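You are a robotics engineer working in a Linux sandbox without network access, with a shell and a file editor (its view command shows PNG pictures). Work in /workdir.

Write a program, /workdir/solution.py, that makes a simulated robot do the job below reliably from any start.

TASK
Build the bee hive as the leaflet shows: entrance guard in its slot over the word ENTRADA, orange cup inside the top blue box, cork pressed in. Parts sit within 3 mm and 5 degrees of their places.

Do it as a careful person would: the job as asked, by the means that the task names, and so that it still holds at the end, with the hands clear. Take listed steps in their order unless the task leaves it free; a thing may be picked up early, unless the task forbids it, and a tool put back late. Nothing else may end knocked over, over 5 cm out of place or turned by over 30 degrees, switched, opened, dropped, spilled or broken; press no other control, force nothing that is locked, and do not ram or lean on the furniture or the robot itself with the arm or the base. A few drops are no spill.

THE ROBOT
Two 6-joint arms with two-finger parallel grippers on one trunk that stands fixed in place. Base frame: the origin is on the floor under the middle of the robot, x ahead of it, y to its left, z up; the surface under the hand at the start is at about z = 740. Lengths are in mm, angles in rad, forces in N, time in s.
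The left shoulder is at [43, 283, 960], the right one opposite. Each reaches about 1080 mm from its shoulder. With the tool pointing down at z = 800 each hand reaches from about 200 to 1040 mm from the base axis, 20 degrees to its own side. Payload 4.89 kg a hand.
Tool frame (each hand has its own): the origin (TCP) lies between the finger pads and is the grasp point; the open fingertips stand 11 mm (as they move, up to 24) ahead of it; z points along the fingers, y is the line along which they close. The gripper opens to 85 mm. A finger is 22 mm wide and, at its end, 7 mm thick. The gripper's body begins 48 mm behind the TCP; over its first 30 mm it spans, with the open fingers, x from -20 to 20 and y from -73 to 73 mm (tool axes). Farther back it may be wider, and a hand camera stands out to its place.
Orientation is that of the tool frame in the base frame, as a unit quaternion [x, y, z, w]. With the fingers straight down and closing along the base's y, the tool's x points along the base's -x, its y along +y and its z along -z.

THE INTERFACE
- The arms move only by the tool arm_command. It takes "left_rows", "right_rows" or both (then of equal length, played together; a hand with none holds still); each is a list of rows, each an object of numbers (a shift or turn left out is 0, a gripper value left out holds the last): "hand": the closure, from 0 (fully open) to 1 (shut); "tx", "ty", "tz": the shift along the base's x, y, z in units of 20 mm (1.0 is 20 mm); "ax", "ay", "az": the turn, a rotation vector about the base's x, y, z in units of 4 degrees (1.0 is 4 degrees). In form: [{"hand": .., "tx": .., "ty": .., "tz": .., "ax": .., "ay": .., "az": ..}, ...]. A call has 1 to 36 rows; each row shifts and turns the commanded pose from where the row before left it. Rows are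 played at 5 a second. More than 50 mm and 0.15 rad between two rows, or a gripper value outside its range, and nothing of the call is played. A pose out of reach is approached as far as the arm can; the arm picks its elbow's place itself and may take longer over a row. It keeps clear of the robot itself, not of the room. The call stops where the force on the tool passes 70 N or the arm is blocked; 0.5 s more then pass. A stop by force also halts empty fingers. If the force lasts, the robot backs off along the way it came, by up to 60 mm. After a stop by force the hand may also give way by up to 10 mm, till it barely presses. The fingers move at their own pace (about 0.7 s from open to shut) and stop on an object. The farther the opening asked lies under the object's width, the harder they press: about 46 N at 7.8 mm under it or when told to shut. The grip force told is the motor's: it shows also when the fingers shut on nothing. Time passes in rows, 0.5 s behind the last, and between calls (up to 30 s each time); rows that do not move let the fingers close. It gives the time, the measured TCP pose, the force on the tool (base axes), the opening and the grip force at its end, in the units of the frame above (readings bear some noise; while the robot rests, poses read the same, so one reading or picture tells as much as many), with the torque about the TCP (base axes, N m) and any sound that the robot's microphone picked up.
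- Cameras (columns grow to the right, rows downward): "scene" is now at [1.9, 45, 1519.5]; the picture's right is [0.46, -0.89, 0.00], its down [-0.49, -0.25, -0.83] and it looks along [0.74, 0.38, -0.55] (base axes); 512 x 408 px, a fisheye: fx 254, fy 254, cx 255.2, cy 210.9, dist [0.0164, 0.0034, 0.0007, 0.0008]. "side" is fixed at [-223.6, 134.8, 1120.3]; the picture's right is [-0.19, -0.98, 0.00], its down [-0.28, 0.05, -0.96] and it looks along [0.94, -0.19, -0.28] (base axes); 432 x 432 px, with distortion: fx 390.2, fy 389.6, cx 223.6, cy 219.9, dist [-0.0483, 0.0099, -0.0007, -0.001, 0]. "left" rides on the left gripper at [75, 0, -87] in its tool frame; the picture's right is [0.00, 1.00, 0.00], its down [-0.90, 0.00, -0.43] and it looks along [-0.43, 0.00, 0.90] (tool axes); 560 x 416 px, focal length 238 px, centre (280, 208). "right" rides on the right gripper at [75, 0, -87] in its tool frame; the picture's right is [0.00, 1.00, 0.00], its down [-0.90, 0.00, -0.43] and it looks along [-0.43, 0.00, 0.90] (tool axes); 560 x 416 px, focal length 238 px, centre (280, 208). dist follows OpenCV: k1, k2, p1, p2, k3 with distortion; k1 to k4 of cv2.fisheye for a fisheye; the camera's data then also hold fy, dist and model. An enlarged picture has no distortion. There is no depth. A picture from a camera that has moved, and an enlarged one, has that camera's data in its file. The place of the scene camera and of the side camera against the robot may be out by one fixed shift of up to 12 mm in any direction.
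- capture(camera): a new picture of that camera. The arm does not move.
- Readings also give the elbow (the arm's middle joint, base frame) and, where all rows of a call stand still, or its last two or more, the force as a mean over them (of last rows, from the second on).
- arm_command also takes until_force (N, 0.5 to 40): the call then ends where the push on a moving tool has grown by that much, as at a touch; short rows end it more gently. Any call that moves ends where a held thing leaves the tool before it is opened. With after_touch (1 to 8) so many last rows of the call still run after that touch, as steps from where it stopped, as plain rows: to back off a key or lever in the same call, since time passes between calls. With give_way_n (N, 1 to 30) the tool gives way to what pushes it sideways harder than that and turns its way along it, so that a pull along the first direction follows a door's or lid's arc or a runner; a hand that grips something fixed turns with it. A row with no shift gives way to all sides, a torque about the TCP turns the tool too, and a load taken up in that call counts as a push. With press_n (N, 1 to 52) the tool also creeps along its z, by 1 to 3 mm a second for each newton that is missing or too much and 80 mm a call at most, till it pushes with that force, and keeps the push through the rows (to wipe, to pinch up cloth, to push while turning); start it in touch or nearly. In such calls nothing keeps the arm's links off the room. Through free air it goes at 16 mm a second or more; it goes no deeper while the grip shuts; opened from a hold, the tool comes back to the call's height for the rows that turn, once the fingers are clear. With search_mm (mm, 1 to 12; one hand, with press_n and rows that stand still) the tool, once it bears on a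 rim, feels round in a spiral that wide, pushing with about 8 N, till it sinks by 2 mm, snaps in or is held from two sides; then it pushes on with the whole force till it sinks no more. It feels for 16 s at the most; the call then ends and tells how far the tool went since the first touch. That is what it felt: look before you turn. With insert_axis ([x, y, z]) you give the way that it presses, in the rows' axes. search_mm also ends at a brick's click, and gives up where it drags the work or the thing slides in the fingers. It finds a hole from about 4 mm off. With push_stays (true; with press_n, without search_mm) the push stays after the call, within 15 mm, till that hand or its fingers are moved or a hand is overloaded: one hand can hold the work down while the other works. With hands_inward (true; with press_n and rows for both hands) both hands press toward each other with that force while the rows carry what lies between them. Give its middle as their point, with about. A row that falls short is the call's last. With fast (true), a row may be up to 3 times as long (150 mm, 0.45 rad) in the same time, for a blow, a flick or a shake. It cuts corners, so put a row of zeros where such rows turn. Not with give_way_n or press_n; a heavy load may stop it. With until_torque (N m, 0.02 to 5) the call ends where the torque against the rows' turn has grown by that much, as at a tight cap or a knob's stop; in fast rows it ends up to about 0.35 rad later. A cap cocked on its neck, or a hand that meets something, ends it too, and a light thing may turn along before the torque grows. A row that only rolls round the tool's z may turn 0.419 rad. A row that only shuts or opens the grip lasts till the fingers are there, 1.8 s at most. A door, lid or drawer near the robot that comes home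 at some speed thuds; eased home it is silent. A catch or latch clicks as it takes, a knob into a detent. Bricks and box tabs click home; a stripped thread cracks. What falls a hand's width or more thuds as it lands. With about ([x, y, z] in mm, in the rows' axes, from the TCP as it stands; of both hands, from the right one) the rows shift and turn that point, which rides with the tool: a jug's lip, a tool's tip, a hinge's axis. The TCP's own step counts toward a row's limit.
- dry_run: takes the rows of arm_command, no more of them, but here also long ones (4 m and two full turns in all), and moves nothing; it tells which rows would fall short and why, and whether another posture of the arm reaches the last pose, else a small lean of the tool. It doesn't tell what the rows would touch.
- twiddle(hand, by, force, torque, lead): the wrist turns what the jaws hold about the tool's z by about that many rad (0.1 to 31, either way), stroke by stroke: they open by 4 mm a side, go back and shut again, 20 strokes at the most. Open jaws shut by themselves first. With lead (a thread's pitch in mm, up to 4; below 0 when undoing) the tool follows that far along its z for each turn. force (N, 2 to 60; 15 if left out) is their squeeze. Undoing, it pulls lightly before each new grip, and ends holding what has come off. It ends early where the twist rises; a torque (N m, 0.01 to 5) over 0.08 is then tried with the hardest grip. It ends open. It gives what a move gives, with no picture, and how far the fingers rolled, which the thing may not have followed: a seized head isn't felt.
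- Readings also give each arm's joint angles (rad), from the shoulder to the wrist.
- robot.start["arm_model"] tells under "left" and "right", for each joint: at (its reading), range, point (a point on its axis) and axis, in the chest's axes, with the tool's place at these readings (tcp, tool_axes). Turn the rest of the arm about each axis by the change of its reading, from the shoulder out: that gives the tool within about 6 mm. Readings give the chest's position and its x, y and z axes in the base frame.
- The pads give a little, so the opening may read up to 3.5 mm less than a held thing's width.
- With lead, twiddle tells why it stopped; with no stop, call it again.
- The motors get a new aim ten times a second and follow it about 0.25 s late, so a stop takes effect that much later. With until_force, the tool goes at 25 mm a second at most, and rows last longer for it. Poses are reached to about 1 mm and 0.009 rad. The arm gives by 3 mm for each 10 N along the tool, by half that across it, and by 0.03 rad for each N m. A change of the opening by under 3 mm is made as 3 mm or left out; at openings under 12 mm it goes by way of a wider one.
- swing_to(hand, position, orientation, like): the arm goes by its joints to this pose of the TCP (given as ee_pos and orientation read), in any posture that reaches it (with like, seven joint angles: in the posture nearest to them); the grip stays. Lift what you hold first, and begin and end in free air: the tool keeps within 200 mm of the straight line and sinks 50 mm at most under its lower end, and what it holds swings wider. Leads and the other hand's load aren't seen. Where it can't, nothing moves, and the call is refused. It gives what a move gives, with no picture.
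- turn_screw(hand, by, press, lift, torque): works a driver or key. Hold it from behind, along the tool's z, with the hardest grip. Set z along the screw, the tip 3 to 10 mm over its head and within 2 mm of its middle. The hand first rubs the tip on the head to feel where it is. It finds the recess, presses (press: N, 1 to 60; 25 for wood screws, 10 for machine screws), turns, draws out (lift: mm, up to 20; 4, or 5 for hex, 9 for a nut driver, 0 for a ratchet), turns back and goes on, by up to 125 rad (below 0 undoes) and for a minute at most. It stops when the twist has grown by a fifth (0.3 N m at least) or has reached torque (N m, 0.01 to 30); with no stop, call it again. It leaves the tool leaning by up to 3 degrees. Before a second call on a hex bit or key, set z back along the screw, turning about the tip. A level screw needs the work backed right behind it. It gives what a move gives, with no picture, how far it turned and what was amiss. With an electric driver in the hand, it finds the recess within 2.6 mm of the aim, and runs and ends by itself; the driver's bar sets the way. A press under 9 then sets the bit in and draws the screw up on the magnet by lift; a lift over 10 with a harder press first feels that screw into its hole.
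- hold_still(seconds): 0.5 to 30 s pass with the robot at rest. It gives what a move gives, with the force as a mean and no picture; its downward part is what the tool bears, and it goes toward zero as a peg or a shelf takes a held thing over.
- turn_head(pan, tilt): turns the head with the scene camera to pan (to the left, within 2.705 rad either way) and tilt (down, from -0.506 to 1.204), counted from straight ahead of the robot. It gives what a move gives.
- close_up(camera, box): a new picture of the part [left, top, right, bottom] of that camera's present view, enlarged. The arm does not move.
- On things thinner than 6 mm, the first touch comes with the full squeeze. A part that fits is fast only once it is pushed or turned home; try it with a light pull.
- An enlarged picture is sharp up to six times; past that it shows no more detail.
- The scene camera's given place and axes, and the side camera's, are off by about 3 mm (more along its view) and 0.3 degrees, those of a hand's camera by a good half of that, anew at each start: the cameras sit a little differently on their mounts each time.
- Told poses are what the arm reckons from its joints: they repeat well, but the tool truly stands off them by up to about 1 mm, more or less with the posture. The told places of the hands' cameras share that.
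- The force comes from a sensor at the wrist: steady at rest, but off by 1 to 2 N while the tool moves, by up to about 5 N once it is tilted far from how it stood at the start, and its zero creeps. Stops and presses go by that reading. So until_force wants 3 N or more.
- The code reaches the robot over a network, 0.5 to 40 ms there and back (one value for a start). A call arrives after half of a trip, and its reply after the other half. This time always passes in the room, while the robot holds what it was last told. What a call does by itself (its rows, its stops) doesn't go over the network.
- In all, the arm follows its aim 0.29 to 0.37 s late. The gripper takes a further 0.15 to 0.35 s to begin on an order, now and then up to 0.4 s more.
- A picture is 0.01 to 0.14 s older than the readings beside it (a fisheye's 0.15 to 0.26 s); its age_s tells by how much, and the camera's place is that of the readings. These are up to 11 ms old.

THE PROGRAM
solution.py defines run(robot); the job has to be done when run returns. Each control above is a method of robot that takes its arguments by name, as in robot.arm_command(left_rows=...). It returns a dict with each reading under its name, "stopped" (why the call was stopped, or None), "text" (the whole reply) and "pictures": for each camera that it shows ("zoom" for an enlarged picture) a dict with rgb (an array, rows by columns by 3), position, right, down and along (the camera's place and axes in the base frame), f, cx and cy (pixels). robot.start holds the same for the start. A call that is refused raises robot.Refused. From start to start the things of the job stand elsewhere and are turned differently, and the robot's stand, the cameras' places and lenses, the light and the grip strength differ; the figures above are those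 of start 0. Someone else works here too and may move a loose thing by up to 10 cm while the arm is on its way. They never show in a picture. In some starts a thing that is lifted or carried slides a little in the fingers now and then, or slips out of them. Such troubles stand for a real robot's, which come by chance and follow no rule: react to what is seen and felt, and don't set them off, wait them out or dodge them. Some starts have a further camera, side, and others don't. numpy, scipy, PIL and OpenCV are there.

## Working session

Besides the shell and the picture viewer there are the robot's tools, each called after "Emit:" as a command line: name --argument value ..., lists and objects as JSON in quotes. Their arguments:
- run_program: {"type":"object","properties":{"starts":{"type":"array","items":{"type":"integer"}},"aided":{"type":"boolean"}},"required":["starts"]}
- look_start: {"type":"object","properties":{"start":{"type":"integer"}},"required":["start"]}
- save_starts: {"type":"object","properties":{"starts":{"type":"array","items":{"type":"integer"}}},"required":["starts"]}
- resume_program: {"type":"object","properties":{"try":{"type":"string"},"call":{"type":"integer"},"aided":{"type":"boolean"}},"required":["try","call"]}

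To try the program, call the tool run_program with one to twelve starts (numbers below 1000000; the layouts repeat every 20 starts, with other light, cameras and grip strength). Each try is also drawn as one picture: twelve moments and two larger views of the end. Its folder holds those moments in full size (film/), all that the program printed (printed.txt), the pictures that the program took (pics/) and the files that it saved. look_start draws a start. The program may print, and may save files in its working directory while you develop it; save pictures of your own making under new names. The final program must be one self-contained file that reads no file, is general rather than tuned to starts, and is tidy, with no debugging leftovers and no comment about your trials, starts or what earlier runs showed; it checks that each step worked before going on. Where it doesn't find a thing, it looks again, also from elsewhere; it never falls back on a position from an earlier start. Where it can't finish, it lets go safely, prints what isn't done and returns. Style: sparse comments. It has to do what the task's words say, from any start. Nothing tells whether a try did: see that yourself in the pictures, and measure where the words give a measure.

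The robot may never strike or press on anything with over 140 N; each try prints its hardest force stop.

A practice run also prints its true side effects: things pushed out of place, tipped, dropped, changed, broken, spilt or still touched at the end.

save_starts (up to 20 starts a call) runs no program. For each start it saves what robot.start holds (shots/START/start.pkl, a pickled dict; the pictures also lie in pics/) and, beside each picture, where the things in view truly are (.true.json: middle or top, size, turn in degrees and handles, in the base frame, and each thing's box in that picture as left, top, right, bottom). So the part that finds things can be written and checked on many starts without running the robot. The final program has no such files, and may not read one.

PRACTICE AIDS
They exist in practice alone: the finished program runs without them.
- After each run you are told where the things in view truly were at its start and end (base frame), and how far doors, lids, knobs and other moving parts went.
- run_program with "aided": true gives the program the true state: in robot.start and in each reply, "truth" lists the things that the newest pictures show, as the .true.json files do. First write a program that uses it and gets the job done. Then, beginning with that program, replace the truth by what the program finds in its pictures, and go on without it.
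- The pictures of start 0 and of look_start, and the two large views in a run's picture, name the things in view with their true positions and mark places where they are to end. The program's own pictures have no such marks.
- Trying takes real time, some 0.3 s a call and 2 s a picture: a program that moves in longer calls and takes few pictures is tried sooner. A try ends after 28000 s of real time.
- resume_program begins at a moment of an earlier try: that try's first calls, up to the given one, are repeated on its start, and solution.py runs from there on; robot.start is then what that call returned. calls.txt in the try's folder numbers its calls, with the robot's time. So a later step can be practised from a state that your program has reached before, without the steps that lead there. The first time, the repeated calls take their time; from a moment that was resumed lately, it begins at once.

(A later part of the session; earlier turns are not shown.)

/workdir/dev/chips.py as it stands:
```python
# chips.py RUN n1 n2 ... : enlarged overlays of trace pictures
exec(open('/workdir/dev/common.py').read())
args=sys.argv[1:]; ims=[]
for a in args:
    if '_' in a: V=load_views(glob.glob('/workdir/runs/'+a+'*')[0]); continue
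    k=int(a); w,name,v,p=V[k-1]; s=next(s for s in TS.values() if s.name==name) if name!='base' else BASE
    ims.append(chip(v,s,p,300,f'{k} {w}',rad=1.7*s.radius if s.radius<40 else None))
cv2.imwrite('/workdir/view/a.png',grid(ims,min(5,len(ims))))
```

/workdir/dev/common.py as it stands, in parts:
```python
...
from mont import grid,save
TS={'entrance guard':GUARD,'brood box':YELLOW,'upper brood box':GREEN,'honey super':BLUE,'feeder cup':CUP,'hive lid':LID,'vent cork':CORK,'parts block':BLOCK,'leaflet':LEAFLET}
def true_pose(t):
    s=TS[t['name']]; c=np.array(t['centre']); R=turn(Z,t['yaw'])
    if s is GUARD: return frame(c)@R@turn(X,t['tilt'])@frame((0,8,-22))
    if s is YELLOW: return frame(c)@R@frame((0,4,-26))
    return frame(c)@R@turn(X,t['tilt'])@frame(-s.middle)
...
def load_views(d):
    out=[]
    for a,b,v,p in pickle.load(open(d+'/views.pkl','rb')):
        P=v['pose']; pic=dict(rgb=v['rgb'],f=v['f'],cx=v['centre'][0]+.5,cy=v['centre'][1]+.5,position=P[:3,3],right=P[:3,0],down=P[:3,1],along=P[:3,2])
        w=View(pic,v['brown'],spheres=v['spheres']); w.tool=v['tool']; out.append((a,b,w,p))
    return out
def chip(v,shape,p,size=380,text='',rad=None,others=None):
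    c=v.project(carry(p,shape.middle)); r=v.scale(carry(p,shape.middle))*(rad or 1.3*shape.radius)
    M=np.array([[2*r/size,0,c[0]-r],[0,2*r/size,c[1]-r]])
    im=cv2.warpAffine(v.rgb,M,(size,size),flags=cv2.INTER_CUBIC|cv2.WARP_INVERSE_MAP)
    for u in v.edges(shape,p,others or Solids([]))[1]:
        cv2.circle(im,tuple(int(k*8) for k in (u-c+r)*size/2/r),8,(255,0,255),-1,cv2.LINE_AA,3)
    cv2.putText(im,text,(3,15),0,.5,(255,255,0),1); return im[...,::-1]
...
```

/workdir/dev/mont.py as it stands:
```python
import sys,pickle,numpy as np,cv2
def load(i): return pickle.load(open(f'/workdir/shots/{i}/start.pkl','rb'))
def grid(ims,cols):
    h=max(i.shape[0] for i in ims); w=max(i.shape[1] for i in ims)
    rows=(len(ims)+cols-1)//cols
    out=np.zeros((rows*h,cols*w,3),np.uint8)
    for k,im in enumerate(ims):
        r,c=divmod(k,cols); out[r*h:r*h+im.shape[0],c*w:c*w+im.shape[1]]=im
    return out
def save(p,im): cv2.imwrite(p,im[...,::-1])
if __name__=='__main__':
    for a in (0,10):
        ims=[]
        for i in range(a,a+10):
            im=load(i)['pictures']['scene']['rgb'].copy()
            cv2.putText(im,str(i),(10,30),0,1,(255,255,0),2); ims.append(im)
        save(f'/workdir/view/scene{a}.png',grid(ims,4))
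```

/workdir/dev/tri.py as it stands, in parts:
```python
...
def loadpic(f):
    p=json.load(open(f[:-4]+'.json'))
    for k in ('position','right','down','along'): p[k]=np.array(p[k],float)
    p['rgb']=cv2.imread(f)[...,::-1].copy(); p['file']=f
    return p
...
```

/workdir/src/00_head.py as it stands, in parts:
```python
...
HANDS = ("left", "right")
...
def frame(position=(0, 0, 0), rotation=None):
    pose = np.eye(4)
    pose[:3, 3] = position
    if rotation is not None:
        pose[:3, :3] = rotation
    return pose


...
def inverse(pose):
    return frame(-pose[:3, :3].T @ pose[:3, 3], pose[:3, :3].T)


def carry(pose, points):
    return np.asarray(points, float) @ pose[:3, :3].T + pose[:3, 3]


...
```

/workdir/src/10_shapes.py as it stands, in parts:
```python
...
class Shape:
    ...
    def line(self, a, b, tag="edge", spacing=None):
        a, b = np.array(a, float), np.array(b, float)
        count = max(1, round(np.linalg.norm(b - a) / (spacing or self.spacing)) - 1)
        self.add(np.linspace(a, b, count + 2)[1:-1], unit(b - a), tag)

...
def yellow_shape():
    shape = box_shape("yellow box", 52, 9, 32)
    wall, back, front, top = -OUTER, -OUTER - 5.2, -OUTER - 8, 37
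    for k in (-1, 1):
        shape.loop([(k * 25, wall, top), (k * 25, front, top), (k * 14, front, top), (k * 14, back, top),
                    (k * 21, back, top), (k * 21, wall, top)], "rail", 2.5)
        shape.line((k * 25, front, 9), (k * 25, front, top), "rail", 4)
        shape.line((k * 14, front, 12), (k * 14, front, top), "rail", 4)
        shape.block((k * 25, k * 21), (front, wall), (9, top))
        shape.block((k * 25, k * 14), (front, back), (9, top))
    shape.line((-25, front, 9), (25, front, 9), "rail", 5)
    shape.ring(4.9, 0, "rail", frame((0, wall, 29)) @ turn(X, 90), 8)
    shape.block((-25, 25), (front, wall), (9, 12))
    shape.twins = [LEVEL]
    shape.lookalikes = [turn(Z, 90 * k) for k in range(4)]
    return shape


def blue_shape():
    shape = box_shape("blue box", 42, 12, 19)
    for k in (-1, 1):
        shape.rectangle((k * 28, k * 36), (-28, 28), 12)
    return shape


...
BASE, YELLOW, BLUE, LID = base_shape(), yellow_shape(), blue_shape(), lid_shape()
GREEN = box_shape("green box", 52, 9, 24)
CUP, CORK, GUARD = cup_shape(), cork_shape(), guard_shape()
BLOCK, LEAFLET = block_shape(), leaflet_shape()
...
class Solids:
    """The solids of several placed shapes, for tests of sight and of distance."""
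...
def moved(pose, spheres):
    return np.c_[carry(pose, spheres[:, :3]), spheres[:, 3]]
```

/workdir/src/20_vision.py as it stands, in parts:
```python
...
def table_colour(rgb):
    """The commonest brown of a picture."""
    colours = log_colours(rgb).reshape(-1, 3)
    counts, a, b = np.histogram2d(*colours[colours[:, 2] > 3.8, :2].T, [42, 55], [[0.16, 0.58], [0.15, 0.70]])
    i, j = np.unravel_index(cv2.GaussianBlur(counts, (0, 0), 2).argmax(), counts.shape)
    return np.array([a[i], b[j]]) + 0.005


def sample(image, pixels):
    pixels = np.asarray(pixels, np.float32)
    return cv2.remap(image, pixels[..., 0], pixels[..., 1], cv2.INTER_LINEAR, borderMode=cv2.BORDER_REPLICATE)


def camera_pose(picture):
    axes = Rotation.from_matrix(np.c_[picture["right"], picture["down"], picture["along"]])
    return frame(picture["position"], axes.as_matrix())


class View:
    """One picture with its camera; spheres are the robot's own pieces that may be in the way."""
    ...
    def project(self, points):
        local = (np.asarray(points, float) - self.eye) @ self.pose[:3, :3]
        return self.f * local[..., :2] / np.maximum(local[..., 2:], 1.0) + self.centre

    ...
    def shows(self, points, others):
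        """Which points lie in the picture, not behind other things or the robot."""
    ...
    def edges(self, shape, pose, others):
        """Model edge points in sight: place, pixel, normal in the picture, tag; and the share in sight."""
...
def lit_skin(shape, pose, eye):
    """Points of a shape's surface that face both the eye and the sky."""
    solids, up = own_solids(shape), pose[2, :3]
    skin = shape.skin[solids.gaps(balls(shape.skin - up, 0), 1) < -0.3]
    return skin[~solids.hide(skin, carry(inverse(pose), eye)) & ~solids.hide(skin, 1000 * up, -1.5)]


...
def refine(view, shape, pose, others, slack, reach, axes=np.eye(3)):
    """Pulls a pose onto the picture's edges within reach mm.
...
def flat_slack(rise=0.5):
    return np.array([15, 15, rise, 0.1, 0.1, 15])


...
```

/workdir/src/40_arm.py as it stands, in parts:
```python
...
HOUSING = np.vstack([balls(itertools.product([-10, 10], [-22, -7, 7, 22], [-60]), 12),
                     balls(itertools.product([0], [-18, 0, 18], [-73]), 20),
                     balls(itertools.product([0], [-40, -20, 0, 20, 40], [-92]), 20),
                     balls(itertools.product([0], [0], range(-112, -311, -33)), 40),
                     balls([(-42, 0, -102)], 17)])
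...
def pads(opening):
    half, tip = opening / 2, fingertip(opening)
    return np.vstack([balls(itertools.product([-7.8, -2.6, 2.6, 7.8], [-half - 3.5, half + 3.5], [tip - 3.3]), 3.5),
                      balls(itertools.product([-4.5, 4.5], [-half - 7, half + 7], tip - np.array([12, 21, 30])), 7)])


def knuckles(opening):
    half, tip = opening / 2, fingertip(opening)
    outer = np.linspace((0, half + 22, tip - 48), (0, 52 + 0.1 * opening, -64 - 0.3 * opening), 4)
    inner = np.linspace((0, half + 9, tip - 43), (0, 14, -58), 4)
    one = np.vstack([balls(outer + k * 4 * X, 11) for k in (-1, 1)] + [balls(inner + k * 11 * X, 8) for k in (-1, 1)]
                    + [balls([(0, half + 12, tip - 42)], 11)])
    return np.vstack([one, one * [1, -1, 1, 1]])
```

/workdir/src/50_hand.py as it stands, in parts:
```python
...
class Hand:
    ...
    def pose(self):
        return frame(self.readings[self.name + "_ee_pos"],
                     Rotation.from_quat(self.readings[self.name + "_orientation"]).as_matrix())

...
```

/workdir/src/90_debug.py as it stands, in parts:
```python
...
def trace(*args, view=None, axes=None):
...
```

View /workdir/view/a.png

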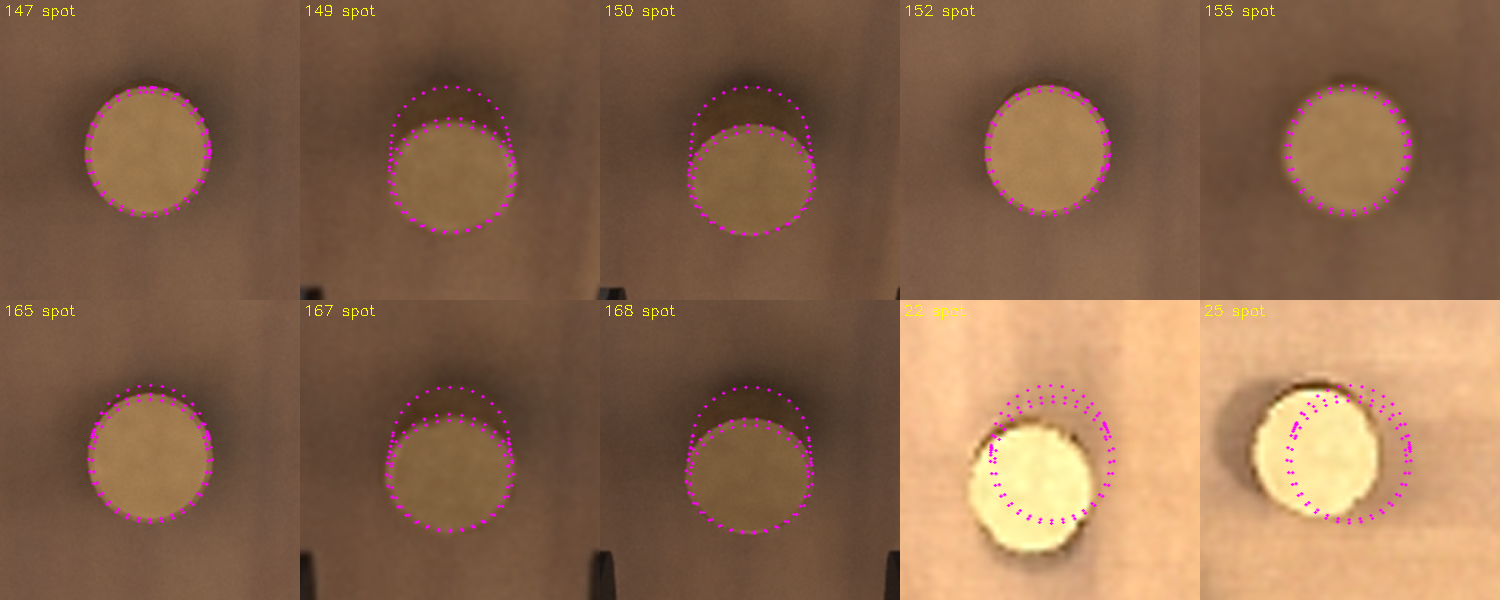

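```bash
cd /workdir && cat > dev/x1.py <<'E'
exec(open('/workdir/dev/common.py').read())
V=load_views('runs/014_start51')
for k in (22,25):
    w,n,v,p=V[k-1]
    c=v.project(np.array([580,68,768.]))
    c=v.project(carry(p,Z*28))
    print(k,v.brown, c)
    u=np.rint(c).astype(int)
    print(v.rgb[u[1]-2:u[1]+3:2,u[0]-30:u[0]+31:6].tolist()[1])
    print(np.round(v.colours[u[1],u[0]-30:u[0]+31:6],2).tolist())
cv2.imwrite('view/a.png',np.hstack([V[21][2].rgb,V[24][2].rgb])[...,::-1])
E
python3 dev/x1.py
```

```text
22 [0.265 0.325] [287.45462534 138.90452865]
[[255, 203, 150], [239, 184, 137], [233, 179, 131], [246, 212, 145], [253, 243, 166], [255, 250, 174], [221, 181, 120], [232, 176, 127], [243, 188, 135], [250, 193, 139], [244, 186, 131]]
[[-0.05000000074505806, -0.029999999329447746, 0.23999999463558197], [-0.009999999776482582, -0.03999999910593033, 0.15000000596046448], [-0.009999999776482582, -0.029999999329447746, 0.12999999523162842], [-0.15000000596046448, 0.03999999910593033, 0.2800000011920929], [-0.2199999988079071, 0.03999999910593033, 0.41999998688697815], [-0.23000000417232513, 0.029999999329447746, 0.4300000071525574], [-0.10999999940395355, 0.03999999910593033, 0.18000000715255737], [-0.0, -0.009999999776482582, 0.10999999940395355], [-0.019999999552965164, -0.0, 0.18000000715255737], [-0.019999999552965164, -0.0, 0.20000000298023224], [-0.0, -0.009999999776482582, 0.1599999964237213]]
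25 [0.265 0.325] [272.73531193 136.43719577]
[[220, 171, 127], [211, 163, 124], [155, 116, 85], [255, 230, 158], [250, 224, 153], [255, 233, 161], [194, 149, 104], [210, 165, 121], [217, 169, 124], [227, 176, 133], [235, 183, 138]]
[[-0.019999999552965164, -0.03999999910593033, 0.23999999463558197], [-0.019999999552965164, -0.05999999865889549, 0.1899999976158142], [0.019999999552965164, -0.009999999776482582, -0.15000000596046448], [-0.17000000178813934, 0.03999999910593033, 0.5199999809265137], [-0.1599999964237213, 0.03999999910593033, 0.5099999904632568], [-0.18000000715255737, 0.03999999910593033, 0.5299999713897705], [-0.009999999776482582, 0.029999999329447746, 0.09000000357627869], [-0.019999999552965164, -0.029999999329447746, 0.18000000715255737], [-0.009999999776482582, -0.03999999910593033, 0.2199999988079071], [-0.019999999552965164, -0.05000000074505806, 0.25999999046325684], [-0.019999999552965164, -0.05999999865889549, 0.30000001192092896]]
```

View /workdir/view/a.png

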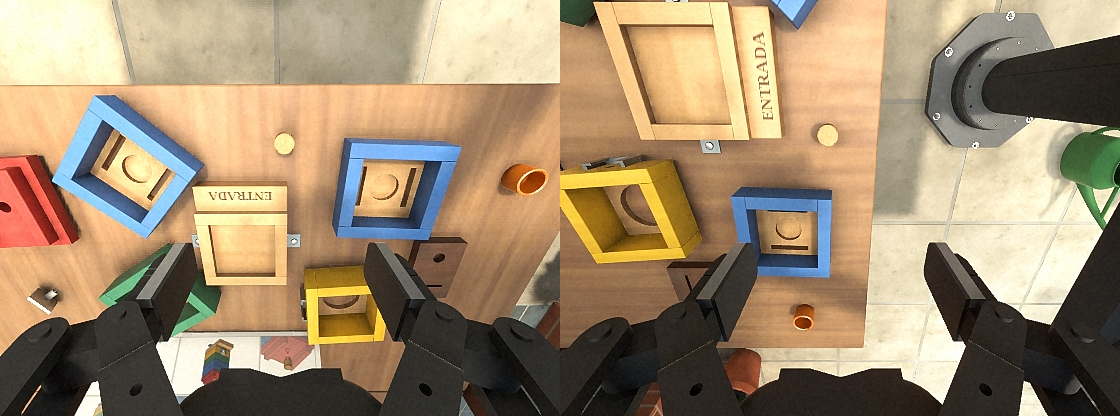

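Emit:
save_starts --starts '[100,101,102,103,104,105,106,107,108,109,110,111,112,113,114,115,116,117,118,119]'

```text
shots/100: start.pkl, pics/000_scene.true.json, pics/000_right.true.json, pics/000_left.true.json, pics/000_side.true.json
shots/101: start.pkl, pics/000_scene.true.json, pics/000_right.true.json, pics/000_left.true.json, pics/000_side.true.json
shots/102: start.pkl, pics/000_scene.true.json, pics/000_right.true.json, pics/000_left.true.json, pics/000_side.true.json
shots/103: start.pkl, pics/000_scene.true.json, pics/000_right.true.json, pics/000_left.true.json, pics/000_side.true.json
shots/104: start.pkl, pics/000_scene.true.json, pics/000_right.true.json, pics/000_left.true.json, pics/000_side.true.json
shots/105: start.pkl, pics/000_scene.true.json, pics/000_right.true.json, pics/000_left.true.json, pics/000_side.true.json
shots/106: start.pkl, pics/000_scene.true.json, pics/000_right.true.json, pics/000_left.true.json, pics/000_side.true.json
shots/107: start.pkl, pics/000_scene.true.json, pics/000_right.true.json, pics/000_left.true.json, pics/000_side.true.json
shots/108: start.pkl, pics/000_scene.true.json, pics/000_right.true.json, pics/000_left.true.json, pics/000_side.true.json
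shots/109: start.pkl, pics/000_scene.true.json, pics/000_right.true.json, pics/000_left.true.json, pics/000_side.true.json
shots/110: start.pkl, pics/000_scene.true.json, pics/000_right.true.json, pics/000_left.true.json, pics/000_side.true.json
shots/111: start.pkl, pics/000_scene.true.json, pics/000_right.true.json, pics/000_left.true.json, pics/000_side.true.json
shots/112: start.pkl, pics/000_scene.true.json, pics/000_right.true.json, pics/000_left.true.json, pics/000_side.true.json
shots/113: start.pkl, pics/000_scene.true.json, pics/000_right.true.json, pics/000_left.true.json, pics/000_side.true.json
shots/114: start.pkl, pics/000_scene.true.json, pics/000_right.true.json, pics/000_left.true.json, pics/000_side.true.json
shots/115: start.pkl, pics/000_scene.true.json, pics/000_right.true.json, pics/000_left.true.json, pics/000_side.true.json
shots/116: start.pkl, pics/000_scene.true.json, pics/000_right.true.json, pics/000_left.true.json, pics/000_side.true.json
shots/117: start.pkl, pics/000_scene.true.json, pics/000_right.true.json, pics/000_left.true.json, pics/000_side.true.json
shots/118: start.pkl, pics/000_scene.true.json, pics/000_right.true.json, pics/000_left.true.json, pics/000_side.true.json
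shots/119: start.pkl, pics/000_scene.true.json, pics/000_right.true.json, pics/000_left.true.json, pics/000_side.true.json
```

Emit:
save_starts --starts '[120,121,122,123,124,125,126,127,128,129,130,131,132,133,134,135,136,137,138,139]'

```text
shots/120: start.pkl, pics/000_scene.true.json, pics/000_right.true.json, pics/000_left.true.json, pics/000_side.true.json
shots/121: start.pkl, pics/000_scene.true.json, pics/000_right.true.json, pics/000_left.true.json, pics/000_side.true.json
shots/122: start.pkl, pics/000_scene.true.json, pics/000_right.true.json, pics/000_left.true.json, pics/000_side.true.json
shots/123: start.pkl, pics/000_scene.true.json, pics/000_right.true.json, pics/000_left.true.json, pics/000_side.true.json
shots/124: start.pkl, pics/000_scene.true.json, pics/000_right.true.json, pics/000_left.true.json, pics/000_side.true.json
shots/125: start.pkl, pics/000_scene.true.json, pics/000_right.true.json, pics/000_left.true.json, pics/000_side.true.json
shots/126: start.pkl, pics/000_scene.true.json, pics/000_right.true.json, pics/000_left.true.json, pics/000_side.true.json
shots/127: start.pkl, pics/000_scene.true.json, pics/000_right.true.json, pics/000_left.true.json, pics/000_side.true.json
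shots/128: start.pkl, pics/000_scene.true.json, pics/000_right.true.json, pics/000_left.true.json, pics/000_side.true.json
shots/129: start.pkl, pics/000_scene.true.json, pics/000_right.true.json, pics/000_left.true.json, pics/000_side.true.json
shots/130: start.pkl, pics/000_scene.true.json, pics/000_right.true.json, pics/000_left.true.json, pics/000_side.true.json
shots/131: start.pkl, pics/000_scene.true.json, pics/000_right.true.json, pics/000_left.true.json, pics/000_side.true.json
shots/132: start.pkl, pics/000_scene.true.json, pics/000_right.true.json, pics/000_left.true.json, pics/000_side.true.json
shots/133: start.pkl, pics/000_scene.true.json, pics/000_right.true.json, pics/000_left.true.json, pics/000_side.true.json
shots/134: start.pkl, pics/000_scene.true.json, pics/000_right.true.json, pics/000_left.true.json, pics/000_side.true.json
shots/135: start.pkl, pics/000_scene.true.json, pics/000_right.true.json, pics/000_left.true.json, pics/000_side.true.json
shots/136: start.pkl, pics/000_scene.true.json, pics/000_right.true.json, pics/000_left.true.json, pics/000_side.true.json
shots/137: start.pkl, pics/000_scene.true.json, pics/000_right.true.json, pics/000_left.true.json, pics/000_side.true.json
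shots/138: start.pkl, pics/000_scene.true.json, pics/000_right.true.json, pics/000_left.true.json, pics/000_side.true.json
shots/139: start.pkl, pics/000_scene.true.json, pics/000_right.true.json, pics/000_left.true.json, pics/000_side.true.json
```

Emit:
save_starts --starts '[140,141,142,143,144,145,146,147,148,149,150,151,152,153,154,155,156,157,158,159]'

```text
shots/140: start.pkl, pics/000_scene.true.json, pics/000_right.true.json, pics/000_left.true.json, pics/000_side.true.json
shots/141: start.pkl, pics/000_scene.true.json, pics/000_right.true.json, pics/000_left.true.json, pics/000_side.true.json
shots/142: start.pkl, pics/000_scene.true.json, pics/000_right.true.json, pics/000_left.true.json, pics/000_side.true.json
shots/143: start.pkl, pics/000_scene.true.json, pics/000_right.true.json, pics/000_left.true.json, pics/000_side.true.json
shots/144: start.pkl, pics/000_scene.true.json, pics/000_right.true.json, pics/000_left.true.json, pics/000_side.true.json
shots/145: start.pkl, pics/000_scene.true.json, pics/000_right.true.json, pics/000_left.true.json, pics/000_side.true.json
shots/146: start.pkl, pics/000_scene.true.json, pics/000_right.true.json, pics/000_left.true.json, pics/000_side.true.json
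shots/147: start.pkl, pics/000_scene.true.json, pics/000_right.true.json, pics/000_left.true.json, pics/000_side.true.json
shots/148: start.pkl, pics/000_scene.true.json, pics/000_right.true.json, pics/000_left.true.json, pics/000_side.true.json
shots/149: start.pkl, pics/000_scene.true.json, pics/000_right.true.json, pics/000_left.true.json, pics/000_side.true.json
shots/150: start.pkl, pics/000_scene.true.json, pics/000_right.true.json, pics/000_left.true.json, pics/000_side.true.json
shots/151: start.pkl, pics/000_scene.true.json, pics/000_right.true.json, pics/000_left.true.json, pics/000_side.true.json
shots/152: start.pkl, pics/000_scene.true.json, pics/000_right.true.json, pics/000_left.true.json, pics/000_side.true.json
shots/153: start.pkl, pics/000_scene.true.json, pics/000_right.true.json, pics/000_left.true.json, pics/000_side.true.json
shots/154: start.pkl, pics/000_scene.true.json, pics/000_right.true.json, pics/000_left.true.json, pics/000_side.true.json
shots/155: start.pkl, pics/000_scene.true.json, pics/000_right.true.json, pics/000_left.true.json, pics/000_side.true.json
shots/156: start.pkl, pics/000_scene.true.json, pics/000_right.true.json, pics/000_left.true.json, pics/000_side.true.json
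shots/157: start.pkl, pics/000_scene.true.json, pics/000_right.true.json, pics/000_left.true.json, pics/000_side.true.json
shots/158: start.pkl, pics/000_scene.true.json, pics/000_right.true.json, pics/000_left.true.json, pics/000_side.true.json
shots/159: start.pkl, pics/000_scene.true.json, pics/000_right.true.json, pics/000_left.true.json, pics/000_side.true.json
```

```bash
cd /workdir && python3 -c "
import json
d=json.load(open('shots/111/pics/000_left.true.json')); print(str(d)[:900])
" ; ls shots/111/pics; cat dev/tri.py | head -20; cat dev/t4.py | head -40
```

```text
{'time_s': 0.0, 'things': [{'name': 'entrance guard', 'centre': [841.0, 47.0, 753.0], 'size': [40.0, 20.0, 44.0], 'yaw': -6.0, 'tilt': 38, 'foot_top_z': [730.0, 777.0], 'box': [196, 252, 212, 274]}, {'name': 'brood box', 'centre': [843.0, 162.0, 766.0], 'size': [124.0, 132.0, 52.0], 'yaw': 5.0, 'tilt': 0, 'foot_top_z': [740.0, 792.0], 'box': [218, 235, 286, 298]}, {'name': 'upper brood box', 'centre': [820.0, -124.0, 766.0], 'size': [124.0, 124.0, 52.0], 'yaw': -146.0, 'tilt': 0, 'foot_top_z': [740.0, 792.0], 'box': [64, 218, 163, 297]}, {'name': 'honey super', 'centre': [644.0, 202.0, 761.0], 'size': [124.0, 124.0, 42.0], 'yaw': -92.0, 'tilt': 0, 'foot_top_z': [740.0, 782.0], 'box': [231, 139, 307, 213]}, {'name': 'honey super', 'centre': [618.0, -123.0, 761.0], 'size': [124.0, 124.0, 42.0], 'yaw': -132.0, 'tilt': 0, 'foot_top_z': [740.0, 782.0], 'box': [27, 110, 138, 212]}, {'name': 'f
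000_left.json
000_left.png
000_left.true.json
000_right.json
000_right.png
000_right.true.json
000_scene.json
000_scene.png
000_scene.true.json
000_side.json
000_side.png
000_side.true.json
import sys,json,glob,cv2,numpy as np
sys.path.insert(0,'/workdir/dev')
from mont import grid
def loadpic(f):
    p=json.load(open(f[:-4]+'.json'))
    for k in ('position','right','down','along'): p[k]=np.array(p[k],float)
    p['rgb']=cv2.imread(f)[...,::-1].copy(); p['file']=f
    return p
def ray(p,u,v):
    d=p['along']+p['right']*(u-p['cx'])/p['f']+p['down']*(v-p['cy'])/p['f']; return d/np.linalg.norm(d)
def tri(obs):
    A=np.zeros((3,3));b=np.zeros(3)
    for p,u,v in obs:
        d=ray(p,u,v);M=np.eye(3)-np.outer(d,d);A+=M;b+=M@p['position']
    return np.linalg.solve(A,b)
if __name__=='__main__':
    P=lambda n:loadpic(f'runs/005_start11/pics/{n:03d}_zoom.png')
    def o(n,x,y,c,r): return (P(n),559-(x/0.9-560*c),415-(y/0.9-416*r))
    print(json.load(open('runs/005_start11/pics/002_zoom.json')))
    for name,obs in dict(
exec(open('/workdir/dev/common.py').read())
ims=[]
for d in sorted(glob.glob('runs/008_*'))[:int(sys.argv[1])]:
    tr=[t for t in pickle.load(open(d+'/truth.pkl','rb')) if t['name'] in TS]
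    pics=[loadpic(f) for f in sorted(glob.glob(d+'/pics/*zoom.png'))]
    brown=table_colour(pics[1]['rgb']); print(d)
    for p in pics[1:2]+pics[:1]:
        v=View(p,brown); placed=[]; o=[]
        for s in (YELLOW,GREEN,BLUE,LID,LEAFLET,BASE,BLOCK,CUP,GUARD,CORK):
            t0=time.time(); fits=search(v,s,Solids(placed),740,[750,0],600,rise=5,count=2 if s is BLUE else 1); dt=time.time()-t0
            for k,f in enumerate(fits):
                c=[true_pose(t) for t in tr if TS[t['name']] is s]
                e=min(((np.linalg.norm(carry(f.pose,s.middle)-carry(P,s.middle)),min(difference(f.pose@w,P)[1] for w in s.twins)) for P in c),default=(-1,-1))
                o.append(f'{s.name[:5]}{"+"*k} {e[0]:.0f}mm {e[1]:.0f}d e{f.edge:.2f} c{f.colour:.2f} m{f.merit:.0f} {dt:.1f}s')
                if k<(2 if s is BLUE else 1): placed.append((s,f.pose))
        print('   ',' | '.join(o)); ims.append(draw(v,placed))
save('view/a.png',grid(ims[:12],4))
```

```bash
cd /workdir && cat >> dev/common.py <<'E'
def shot(s,cam):
    p=loadpic(f'/workdir/shots/{s}/pics/000_{cam}.png'); tr={}
    for c in ('scene','left','right','side'):
        try:
            for t in json.load(open(f'/workdir/shots/{s}/pics/000_{c}.true.json'))['things']:
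                if t['name'] in TS: tr[(t['name'],tuple(t['centre']))]=t
        except FileNotFoundError: pass
    tool=camera_pose(p)@inverse(frame((75,0,-87),Rotation.from_matrix(np.c_[[0,1,0],[-.9,0,-.43],[-.43,0,.9]]).as_matrix()))
    v=View(p,table_colour(p['rgb']),spheres=moved(tool,np.vstack([pads(85),knuckles(85),HOUSING[:11]]))); v.tool=tool
    return v,[(TS[t['name']],true_pose(t)) for t in tr.values()]
SHOTS=[*range(20),*range(100,160)]
E
cat > dev/c1.py <<'E'
exec(open('/workdir/dev/common.py').read())
rows=[]; ims=[]
for s in SHOTS:
  for cam in HANDS:
    v,placed=shot(s,cam)
    for sh,P in placed:
        if sh is LEAFLET: continue
        oth=Solids([q for q in placed if q[1] is not P and q[0] is not LEAFLET])
        if v.edges(sh,P,oth)[4]<0.9: continue
        f=refine(v,sh,P,oth,flat_slack(1),4)
        sk=carry(f.pose,lit_skin(sh,f.pose,v.eye)); sk=sk[v.shows(sk,oth)]
        if not len(sk): continue
        px=v.project(sk)[None]
        c=np.median(sample(v.colours,px)[0],0); rgb=np.median(sample(v.image,px)[0],0)
        rows.append((sh.name,s,cam,*c,*rgb,f.colour,f.edge,*v.brown))
pickle.dump(rows,open('view/rows.pkl','wb'))
im=np.full((900,1400,3),255,np.uint8)
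cols={'cork':(0,120,200),'guard':(90,90,90),'cup':(0,80,255),'lid':(0,0,200),'yellow box':(0,200,200),'green box':(0,160,0),'blue box':(200,0,0),'parts block':(60,0,60)}
T=lambda a,b:(int(900+a*700),int(450-b*380))
cv2.line(im,T(-2,0),T(2,0),(200,)*3);cv2.line(im,T(0,-2),T(0,2),(200,)*3)
for r in rows:
    cv2.circle(im,T(r[3],r[4]),3,cols[r[0]],1 if max(r[6:9])>247 else -1)
cv2.imwrite('view/a.png',im)
for n in cols:
    R=np.array([r[3:] for r in rows if r[0]==n]); print(n,len(R),'colour pct',np.round(np.percentile(R[:,6],[0,2,10,50]),2),'edge',np.round(np.percentile(R[:,7],[0,2,10,50]),2),'clipped',(R[:,3:6].max(1)>247).mean().round(2))
for n in ('cork','guard'):
  for r in sorted([r for r in rows if r[0]==n],key=lambda r:r[9])[:14]: print(r[:3],np.round(r[3:6],2),np.round(r[6:9]),np.round(r[9:],2))
E
python3 dev/c1.py
```

```text
cork 95 colour pct [0.07 0.1  0.6  0.82] edge [0.6  0.8  0.87 0.94] clipped 0.04
guard 70 colour pct [0.04 0.07 0.49 0.88] edge [0.75 0.76 0.8  0.9 ] clipped 0.04
cup 82 colour pct [0.44 0.51 0.61 0.78] edge [0.74 0.77 0.85 0.95] clipped 0.0
lid 85 colour pct [0.46 0.65 0.88 0.97] edge [0.87 0.89 0.94 0.96] clipped 0.0
yellow box 78 colour pct [0.04 0.37 0.73 0.99] edge [0.89 0.91 0.94 0.96] clipped 0.38
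green box 24 colour pct [0.6  0.75 0.96 0.99] edge [0.9  0.93 0.96 0.98] clipped 0.0
blue box 217 colour pct [0.53 0.69 0.98 1.  ] edge [0.57 0.93 0.94 0.97] clipped 0.0
parts block 55 colour pct [0.02 0.24 0.6  0.74] edge [0.79 0.82 0.86 0.96] clipped 0.0
('cork', 5, 'left') [ 0.15  0.22 -0.14] [201. 146.  88.] [0.07 0.94 0.16 0.25]
('cork', 141, 'left') [ 0.14  0.22 -0.17] [207. 151.  96.] [0.09 0.93 0.16 0.22]
('cork', 11, 'left') [0.15 0.23 0.05] [241. 175. 105.] [0.1  0.94 0.16 0.25]
('cork', 0, 'left') [-0.11  0.06  0.43] [236. 210. 142.] [0.11 0.91 0.22 0.31]
('cork', 102, 'left') [0.14 0.22 0.15] [242. 177. 109.] [0.12 0.97 0.16 0.24]
('cork', 152, 'right') [-0.06  0.08  0.17] [246. 195. 135.] [0.48 0.88 0.28 0.28]
('cork', 6, 'right') [-0.05  0.1   0.21] [185. 148. 100.] [0.57 0.89 0.26 0.27]
('cork', 105, 'right') [-0.05  0.09  0.17] [182. 134.  89.] [0.57 0.6  0.34 0.3 ]
('cork', 120, 'left') [-0.08  0.14  0.5 ] [255. 213. 141.] [0.58 0.98 0.26 0.26]
('cork', 121, 'right') [-0.03  0.1   0.23] [219. 167. 107.] [0.59 0.87 0.3  0.32]
('cork', 0, 'right') [-0.06  0.1   0.21] [236. 184. 114.] [0.62 0.96 0.3  0.36]
('cork', 102, 'right') [-0.06  0.1   0.41] [238. 175. 105.] [0.62 0.95 0.36 0.38]
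('cork', 1, 'left') [-0.04  0.1   0.  ] [163. 127.  80.] [0.66 0.81 0.28 0.34]
('cork', 152, 'left') [-0.06  0.1   0.37] [242. 200. 141.] [0.66 0.97 0.24 0.24]
('guard', 11, 'left') [-0.04 -0.1   0.21] [236. 208. 175.] [0.04 0.86 0.16 0.25]
('guard', 102, 'left') [-0.05 -0.12  0.18] [212. 190. 168.] [0.06 0.81 0.16 0.24]
('guard', 141, 'left') [-0.06 -0.11  0.16] [233. 209. 189.] [0.09 0.75 0.16 0.22]
('guard', 138, 'left') [-0.14 -0.13  0.3 ] [192. 166. 145.] [0.4  0.91 0.28 0.26]
('guard', 114, 'right') [-0.15 -0.14  0.25] [149. 132. 122.] [0.42 0.98 0.26 0.22]
('guard', 8, 'left') [-0.14 -0.15  0.36] [177. 158. 144.] [0.42 0.91 0.26 0.24]
('guard', 108, 'left') [-0.15 -0.16  0.27] [189. 169. 155.] [0.47 0.77 0.26 0.25]
('guard', 118, 'left') [-0.15 -0.15  0.27] [213. 194. 173.] [0.49 0.84 0.24 0.25]
('guard', 114, 'left') [-0.17 -0.15  0.53] [198. 199. 199.] [0.49 0.98 0.16 0.16]
('guard', 142, 'left') [-0.18 -0.16  0.41] [219. 201. 182.] [0.55 0.94 0.26 0.26]
('guard', 2, 'left') [-0.18 -0.21  0.35] [222. 194. 171.] [0.56 0.76 0.3  0.34]
('guard', 151, 'right') [-0.26 -0.29  0.43] [250. 246. 230.] [0.66 0.87 0.28 0.36]
('guard', 122, 'left') [-0.22 -0.18  0.6 ] [194. 189. 180.] [0.68 0.76 0.26 0.24]
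('guard', 158, 'left') [-0.17 -0.18  0.45] [192. 178. 159.] [0.68 0.84 0.26 0.28]
```

View /workdir/view/a.png

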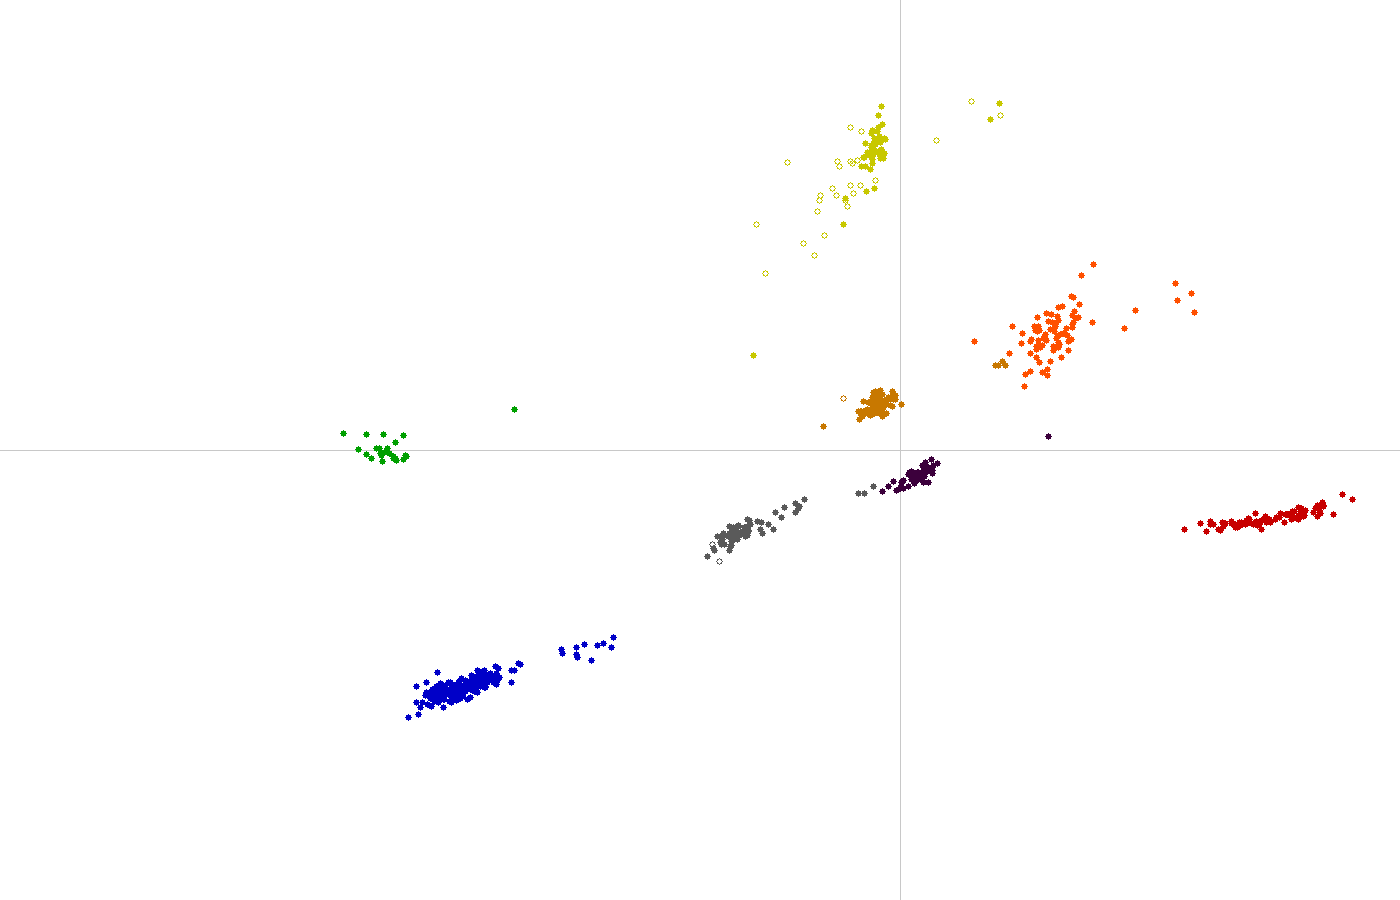

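```bash
cd /workdir && grep -E "guard" runs/014_start45/trace.txt | head -24 | cut -c1-165
```

```text
c8 23s find guard [[917.2, 426.6, 741.8] yaw -122.6 tilt 38.0 e0.90 c0.71 s1.00 m7]
c28 25s #9 spot guard [[921.1, 418.2, 741.0] yaw -123.4 tilt 38.0 e0.97 c0.93 s1.00 m18] d[-6.6, -5.8, -0.2] w[0.0, 0.0, -0.8]
c29 25s #10 spot guard [[921.0, 418.4, 739.8] yaw -123.3 tilt 37.9 e0.99 c0.91 s1.00 m33] d[-0.0, 0.2, -1.1] w[0.0, 0.1, 0.0]
c29 25s plan guard [left cost 2.3 later None drop 14.0 place lean 19 cam 180 at [721.0, 11.0, 776.0]] from [921.0, 418.0, 739.0] lean 19
c76 29s plan guard [left cost 2.3 later None drop 14.0 place lean 19 cam 180 at [720.0, 9.0, 776.0]] from [921.0, 418.0, 739.0] lean 19
c80 30s #32 spot guard [[903.5, 409.9, 756.1] yaw 147.2 tilt 90.0 e0.87 c0.90 s1.00 m16] d[5.7, 2.5, -0.6] w[-59.6, 34.7, -57.5]
c81 30s #33 spot guard [[903.2, 410.1, 756.3] yaw 146.8 tilt 90.0 e0.79 c0.81 s1.00 m16] d[-0.2, 0.2, 0.2] w[0.1, 0.1, -0.4]
c81 31s plan guard [left cost 9.6 later 2.3162625062994424 drop 0.0 place lean 56 cam -58 at [627.0, 424.0, 741.0]] from [903.0, 410.0, 756.0] lean 58
c86 31s #35 spot guard [[902.3, 410.8, 756.6] yaw 147.2 tilt 90.0 e0.85 c0.90 s0.61 m13] d[-0.9, 0.7, 0.2] w[0.0, 0.0, 0.4]
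c87 31s #36 spot guard [[902.0, 411.3, 757.4] yaw 146.9 tilt 90.0 e0.74 c0.88 s0.61 m10] d[-0.2, 0.4, 0.7] w[0.0, 0.0, -0.2]
c90 33s plan guard [left cost 9.4 later 2.3162625062994424 drop 0.0 place lean 56 cam -58 at [627.0, 424.0, 741.0]] from [902.0, 412.0, 758.0] lean 58
c93 34s #38 spot guard [[923.0, 414.8, 741.2] yaw -123.1 tilt 38.0 e0.96 c0.89 s0.60 m19] d[-2.2, -7.8, 0.6] w[59.5, -35.1, 57.7]
c94 34s #39 spot guard [[922.8, 414.7, 741.1] yaw -123.4 tilt 37.9 e0.98 c0.91 s0.59 m27] d[-0.0, -0.1, -0.2] w[0.0, 0.0, -0.2]
c94 35s plan guard [left cost 2.3 later None drop 14.0 place lean 19 cam 180 at [720.0, 9.0, 776.0]] from [923.0, 415.0, 741.0] lean 19
c99 36s #41 spot guard [[904.4, 405.1, 756.1] yaw 146.9 tilt 90.0 e0.89 c0.91 s1.00 m17] d[4.8, 1.5, -2.2] w[-59.5, 34.9, -57.7]
c100 36s #42 spot guard [[904.2, 405.3, 756.3] yaw 146.8 tilt 90.0 e0.78 c0.91 s1.00 m15] d[-0.3, 0.3, 0.3] w[0.1, 0.1, -0.1]
c100 37s plan guard [left cost 9.5 later 2.3162625062994424 drop 0.0 place lean 56 cam -58 at [627.0, 424.0, 741.0]] from [904.0, 406.0, 757.0] lean 58
c105 37s #44 spot guard [[903.4, 406.3, 756.9] yaw 148.1 tilt 90.0 e0.89 c0.87 s0.59 m14] d[-0.9, 1.0, 0.2] w[0.0, 0.0, 1.2]
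c106 37s #45 spot guard [[902.7, 406.8, 757.6] yaw 146.7 tilt 90.0 e0.78 c0.85 s0.59 m12] d[-0.2, 0.1, 0.5] w[0.0, 0.0, -1.3]
c109 38s #47 between guard [[904.9, 404.5, 759.0] yaw 150.9 tilt 90.0 e0.51 c0.50 s0.96 m-99] d[1.0, -1.7, 0.9] w[-0.0, -0.0, 4.2]
c112 38s #48 held guard [[903.3, 404.7, 776.1] yaw 150.5 tilt 88.4 e0.90 c0.93 s0.73 m23] d[-0.0, -0.2, 2.6] w[0.3, -2.5, -0.5]
c117 38s #49 held guard [[627.3, 423.1, 813.3] yaw -89.9 tilt 37.9 e0.87 c0.48 s0.75 m18] d[0.1, -0.1, -0.4] w[-0.1, -0.3, 0.2]
c121 38s plan guard [left cost 2.3 later None drop 14.0 place lean 19 cam 180 at [720.0, 9.0, 776.0]] from [627.0, 424.0, 741.0] lean 19
c126 38s #50 spot guard [[626.7, 423.3, 740.6] yaw -91.9 tilt 38.1 e0.71 c0.80 s1.00 m7] d[-0.5, -0.2, -0.7] w[0.0, -0.1, -1.9]
```

```bash
cd /workdir && python3 dev/chips.py 014_start45 10 32 33 36 39 42 45 47 48 50
```

```text
(no output)
```

View /workdir/view/a.png

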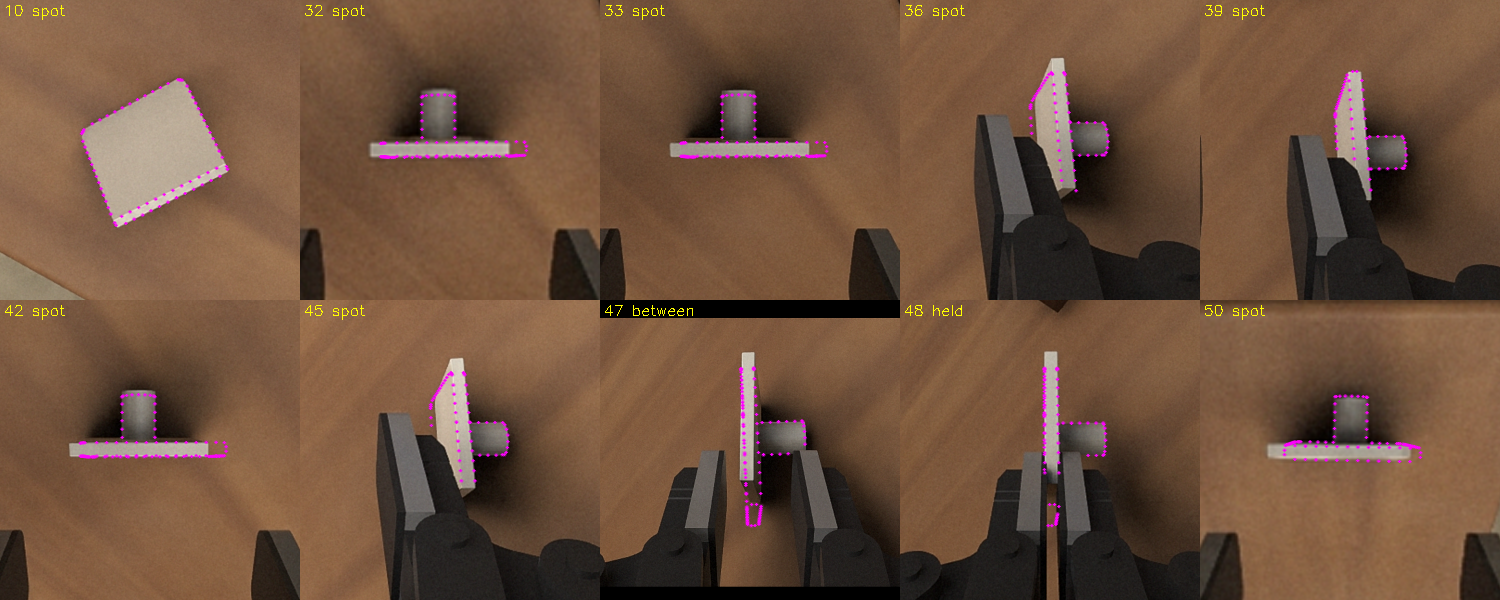

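```bash
cd /workdir && cat > dev/x1.py <<'E'
exec(open('/workdir/dev/common.py').read())
V=load_views('runs/014_start45'); ims=[]
for k,prior in ((32,10),(33,10),(41,39),(42,39)):
    w,n,v,p=V[k-1]; P=V[prior-1][3]
    for reach in (4,12):
        f=refine(v,GUARD,P,Solids([]),flat_slack(.8),reach); trace(k,reach,f,P) if 0 else print(k,reach,np.round(f.pose[:3,3]-P[:3,3],1),round(f.edge,2),round(f.colour,2),round(f.merit,1))
    ims.append(chip(v,GUARD,f.pose,300,str(k),rad=45))
cv2.imwrite('view/a.png',grid(ims,4))
E
python3 dev/x1.py
```

```text
32 4 [1.7 0.5 0. ] 0.8 0.76 12.1
32 12 [1.7 0.4 0. ] 0.8 0.76 12.0
33 4 [0.7 1.  0.5] 0.9 0.77 24.4
33 12 [0.7 1.  0.5] 0.9 0.77 24.4
41 4 [ 0.1 -0.2 -0.1] 0.78 0.75 10.9
41 12 [ 0.1 -0.2 -0.1] 0.78 0.75 10.8
42 4 [-0.5  0.2 -0.2] 0.91 0.75 24.9
42 12 [-0.5  0.2 -0.2] 0.91 0.75 25.0
```

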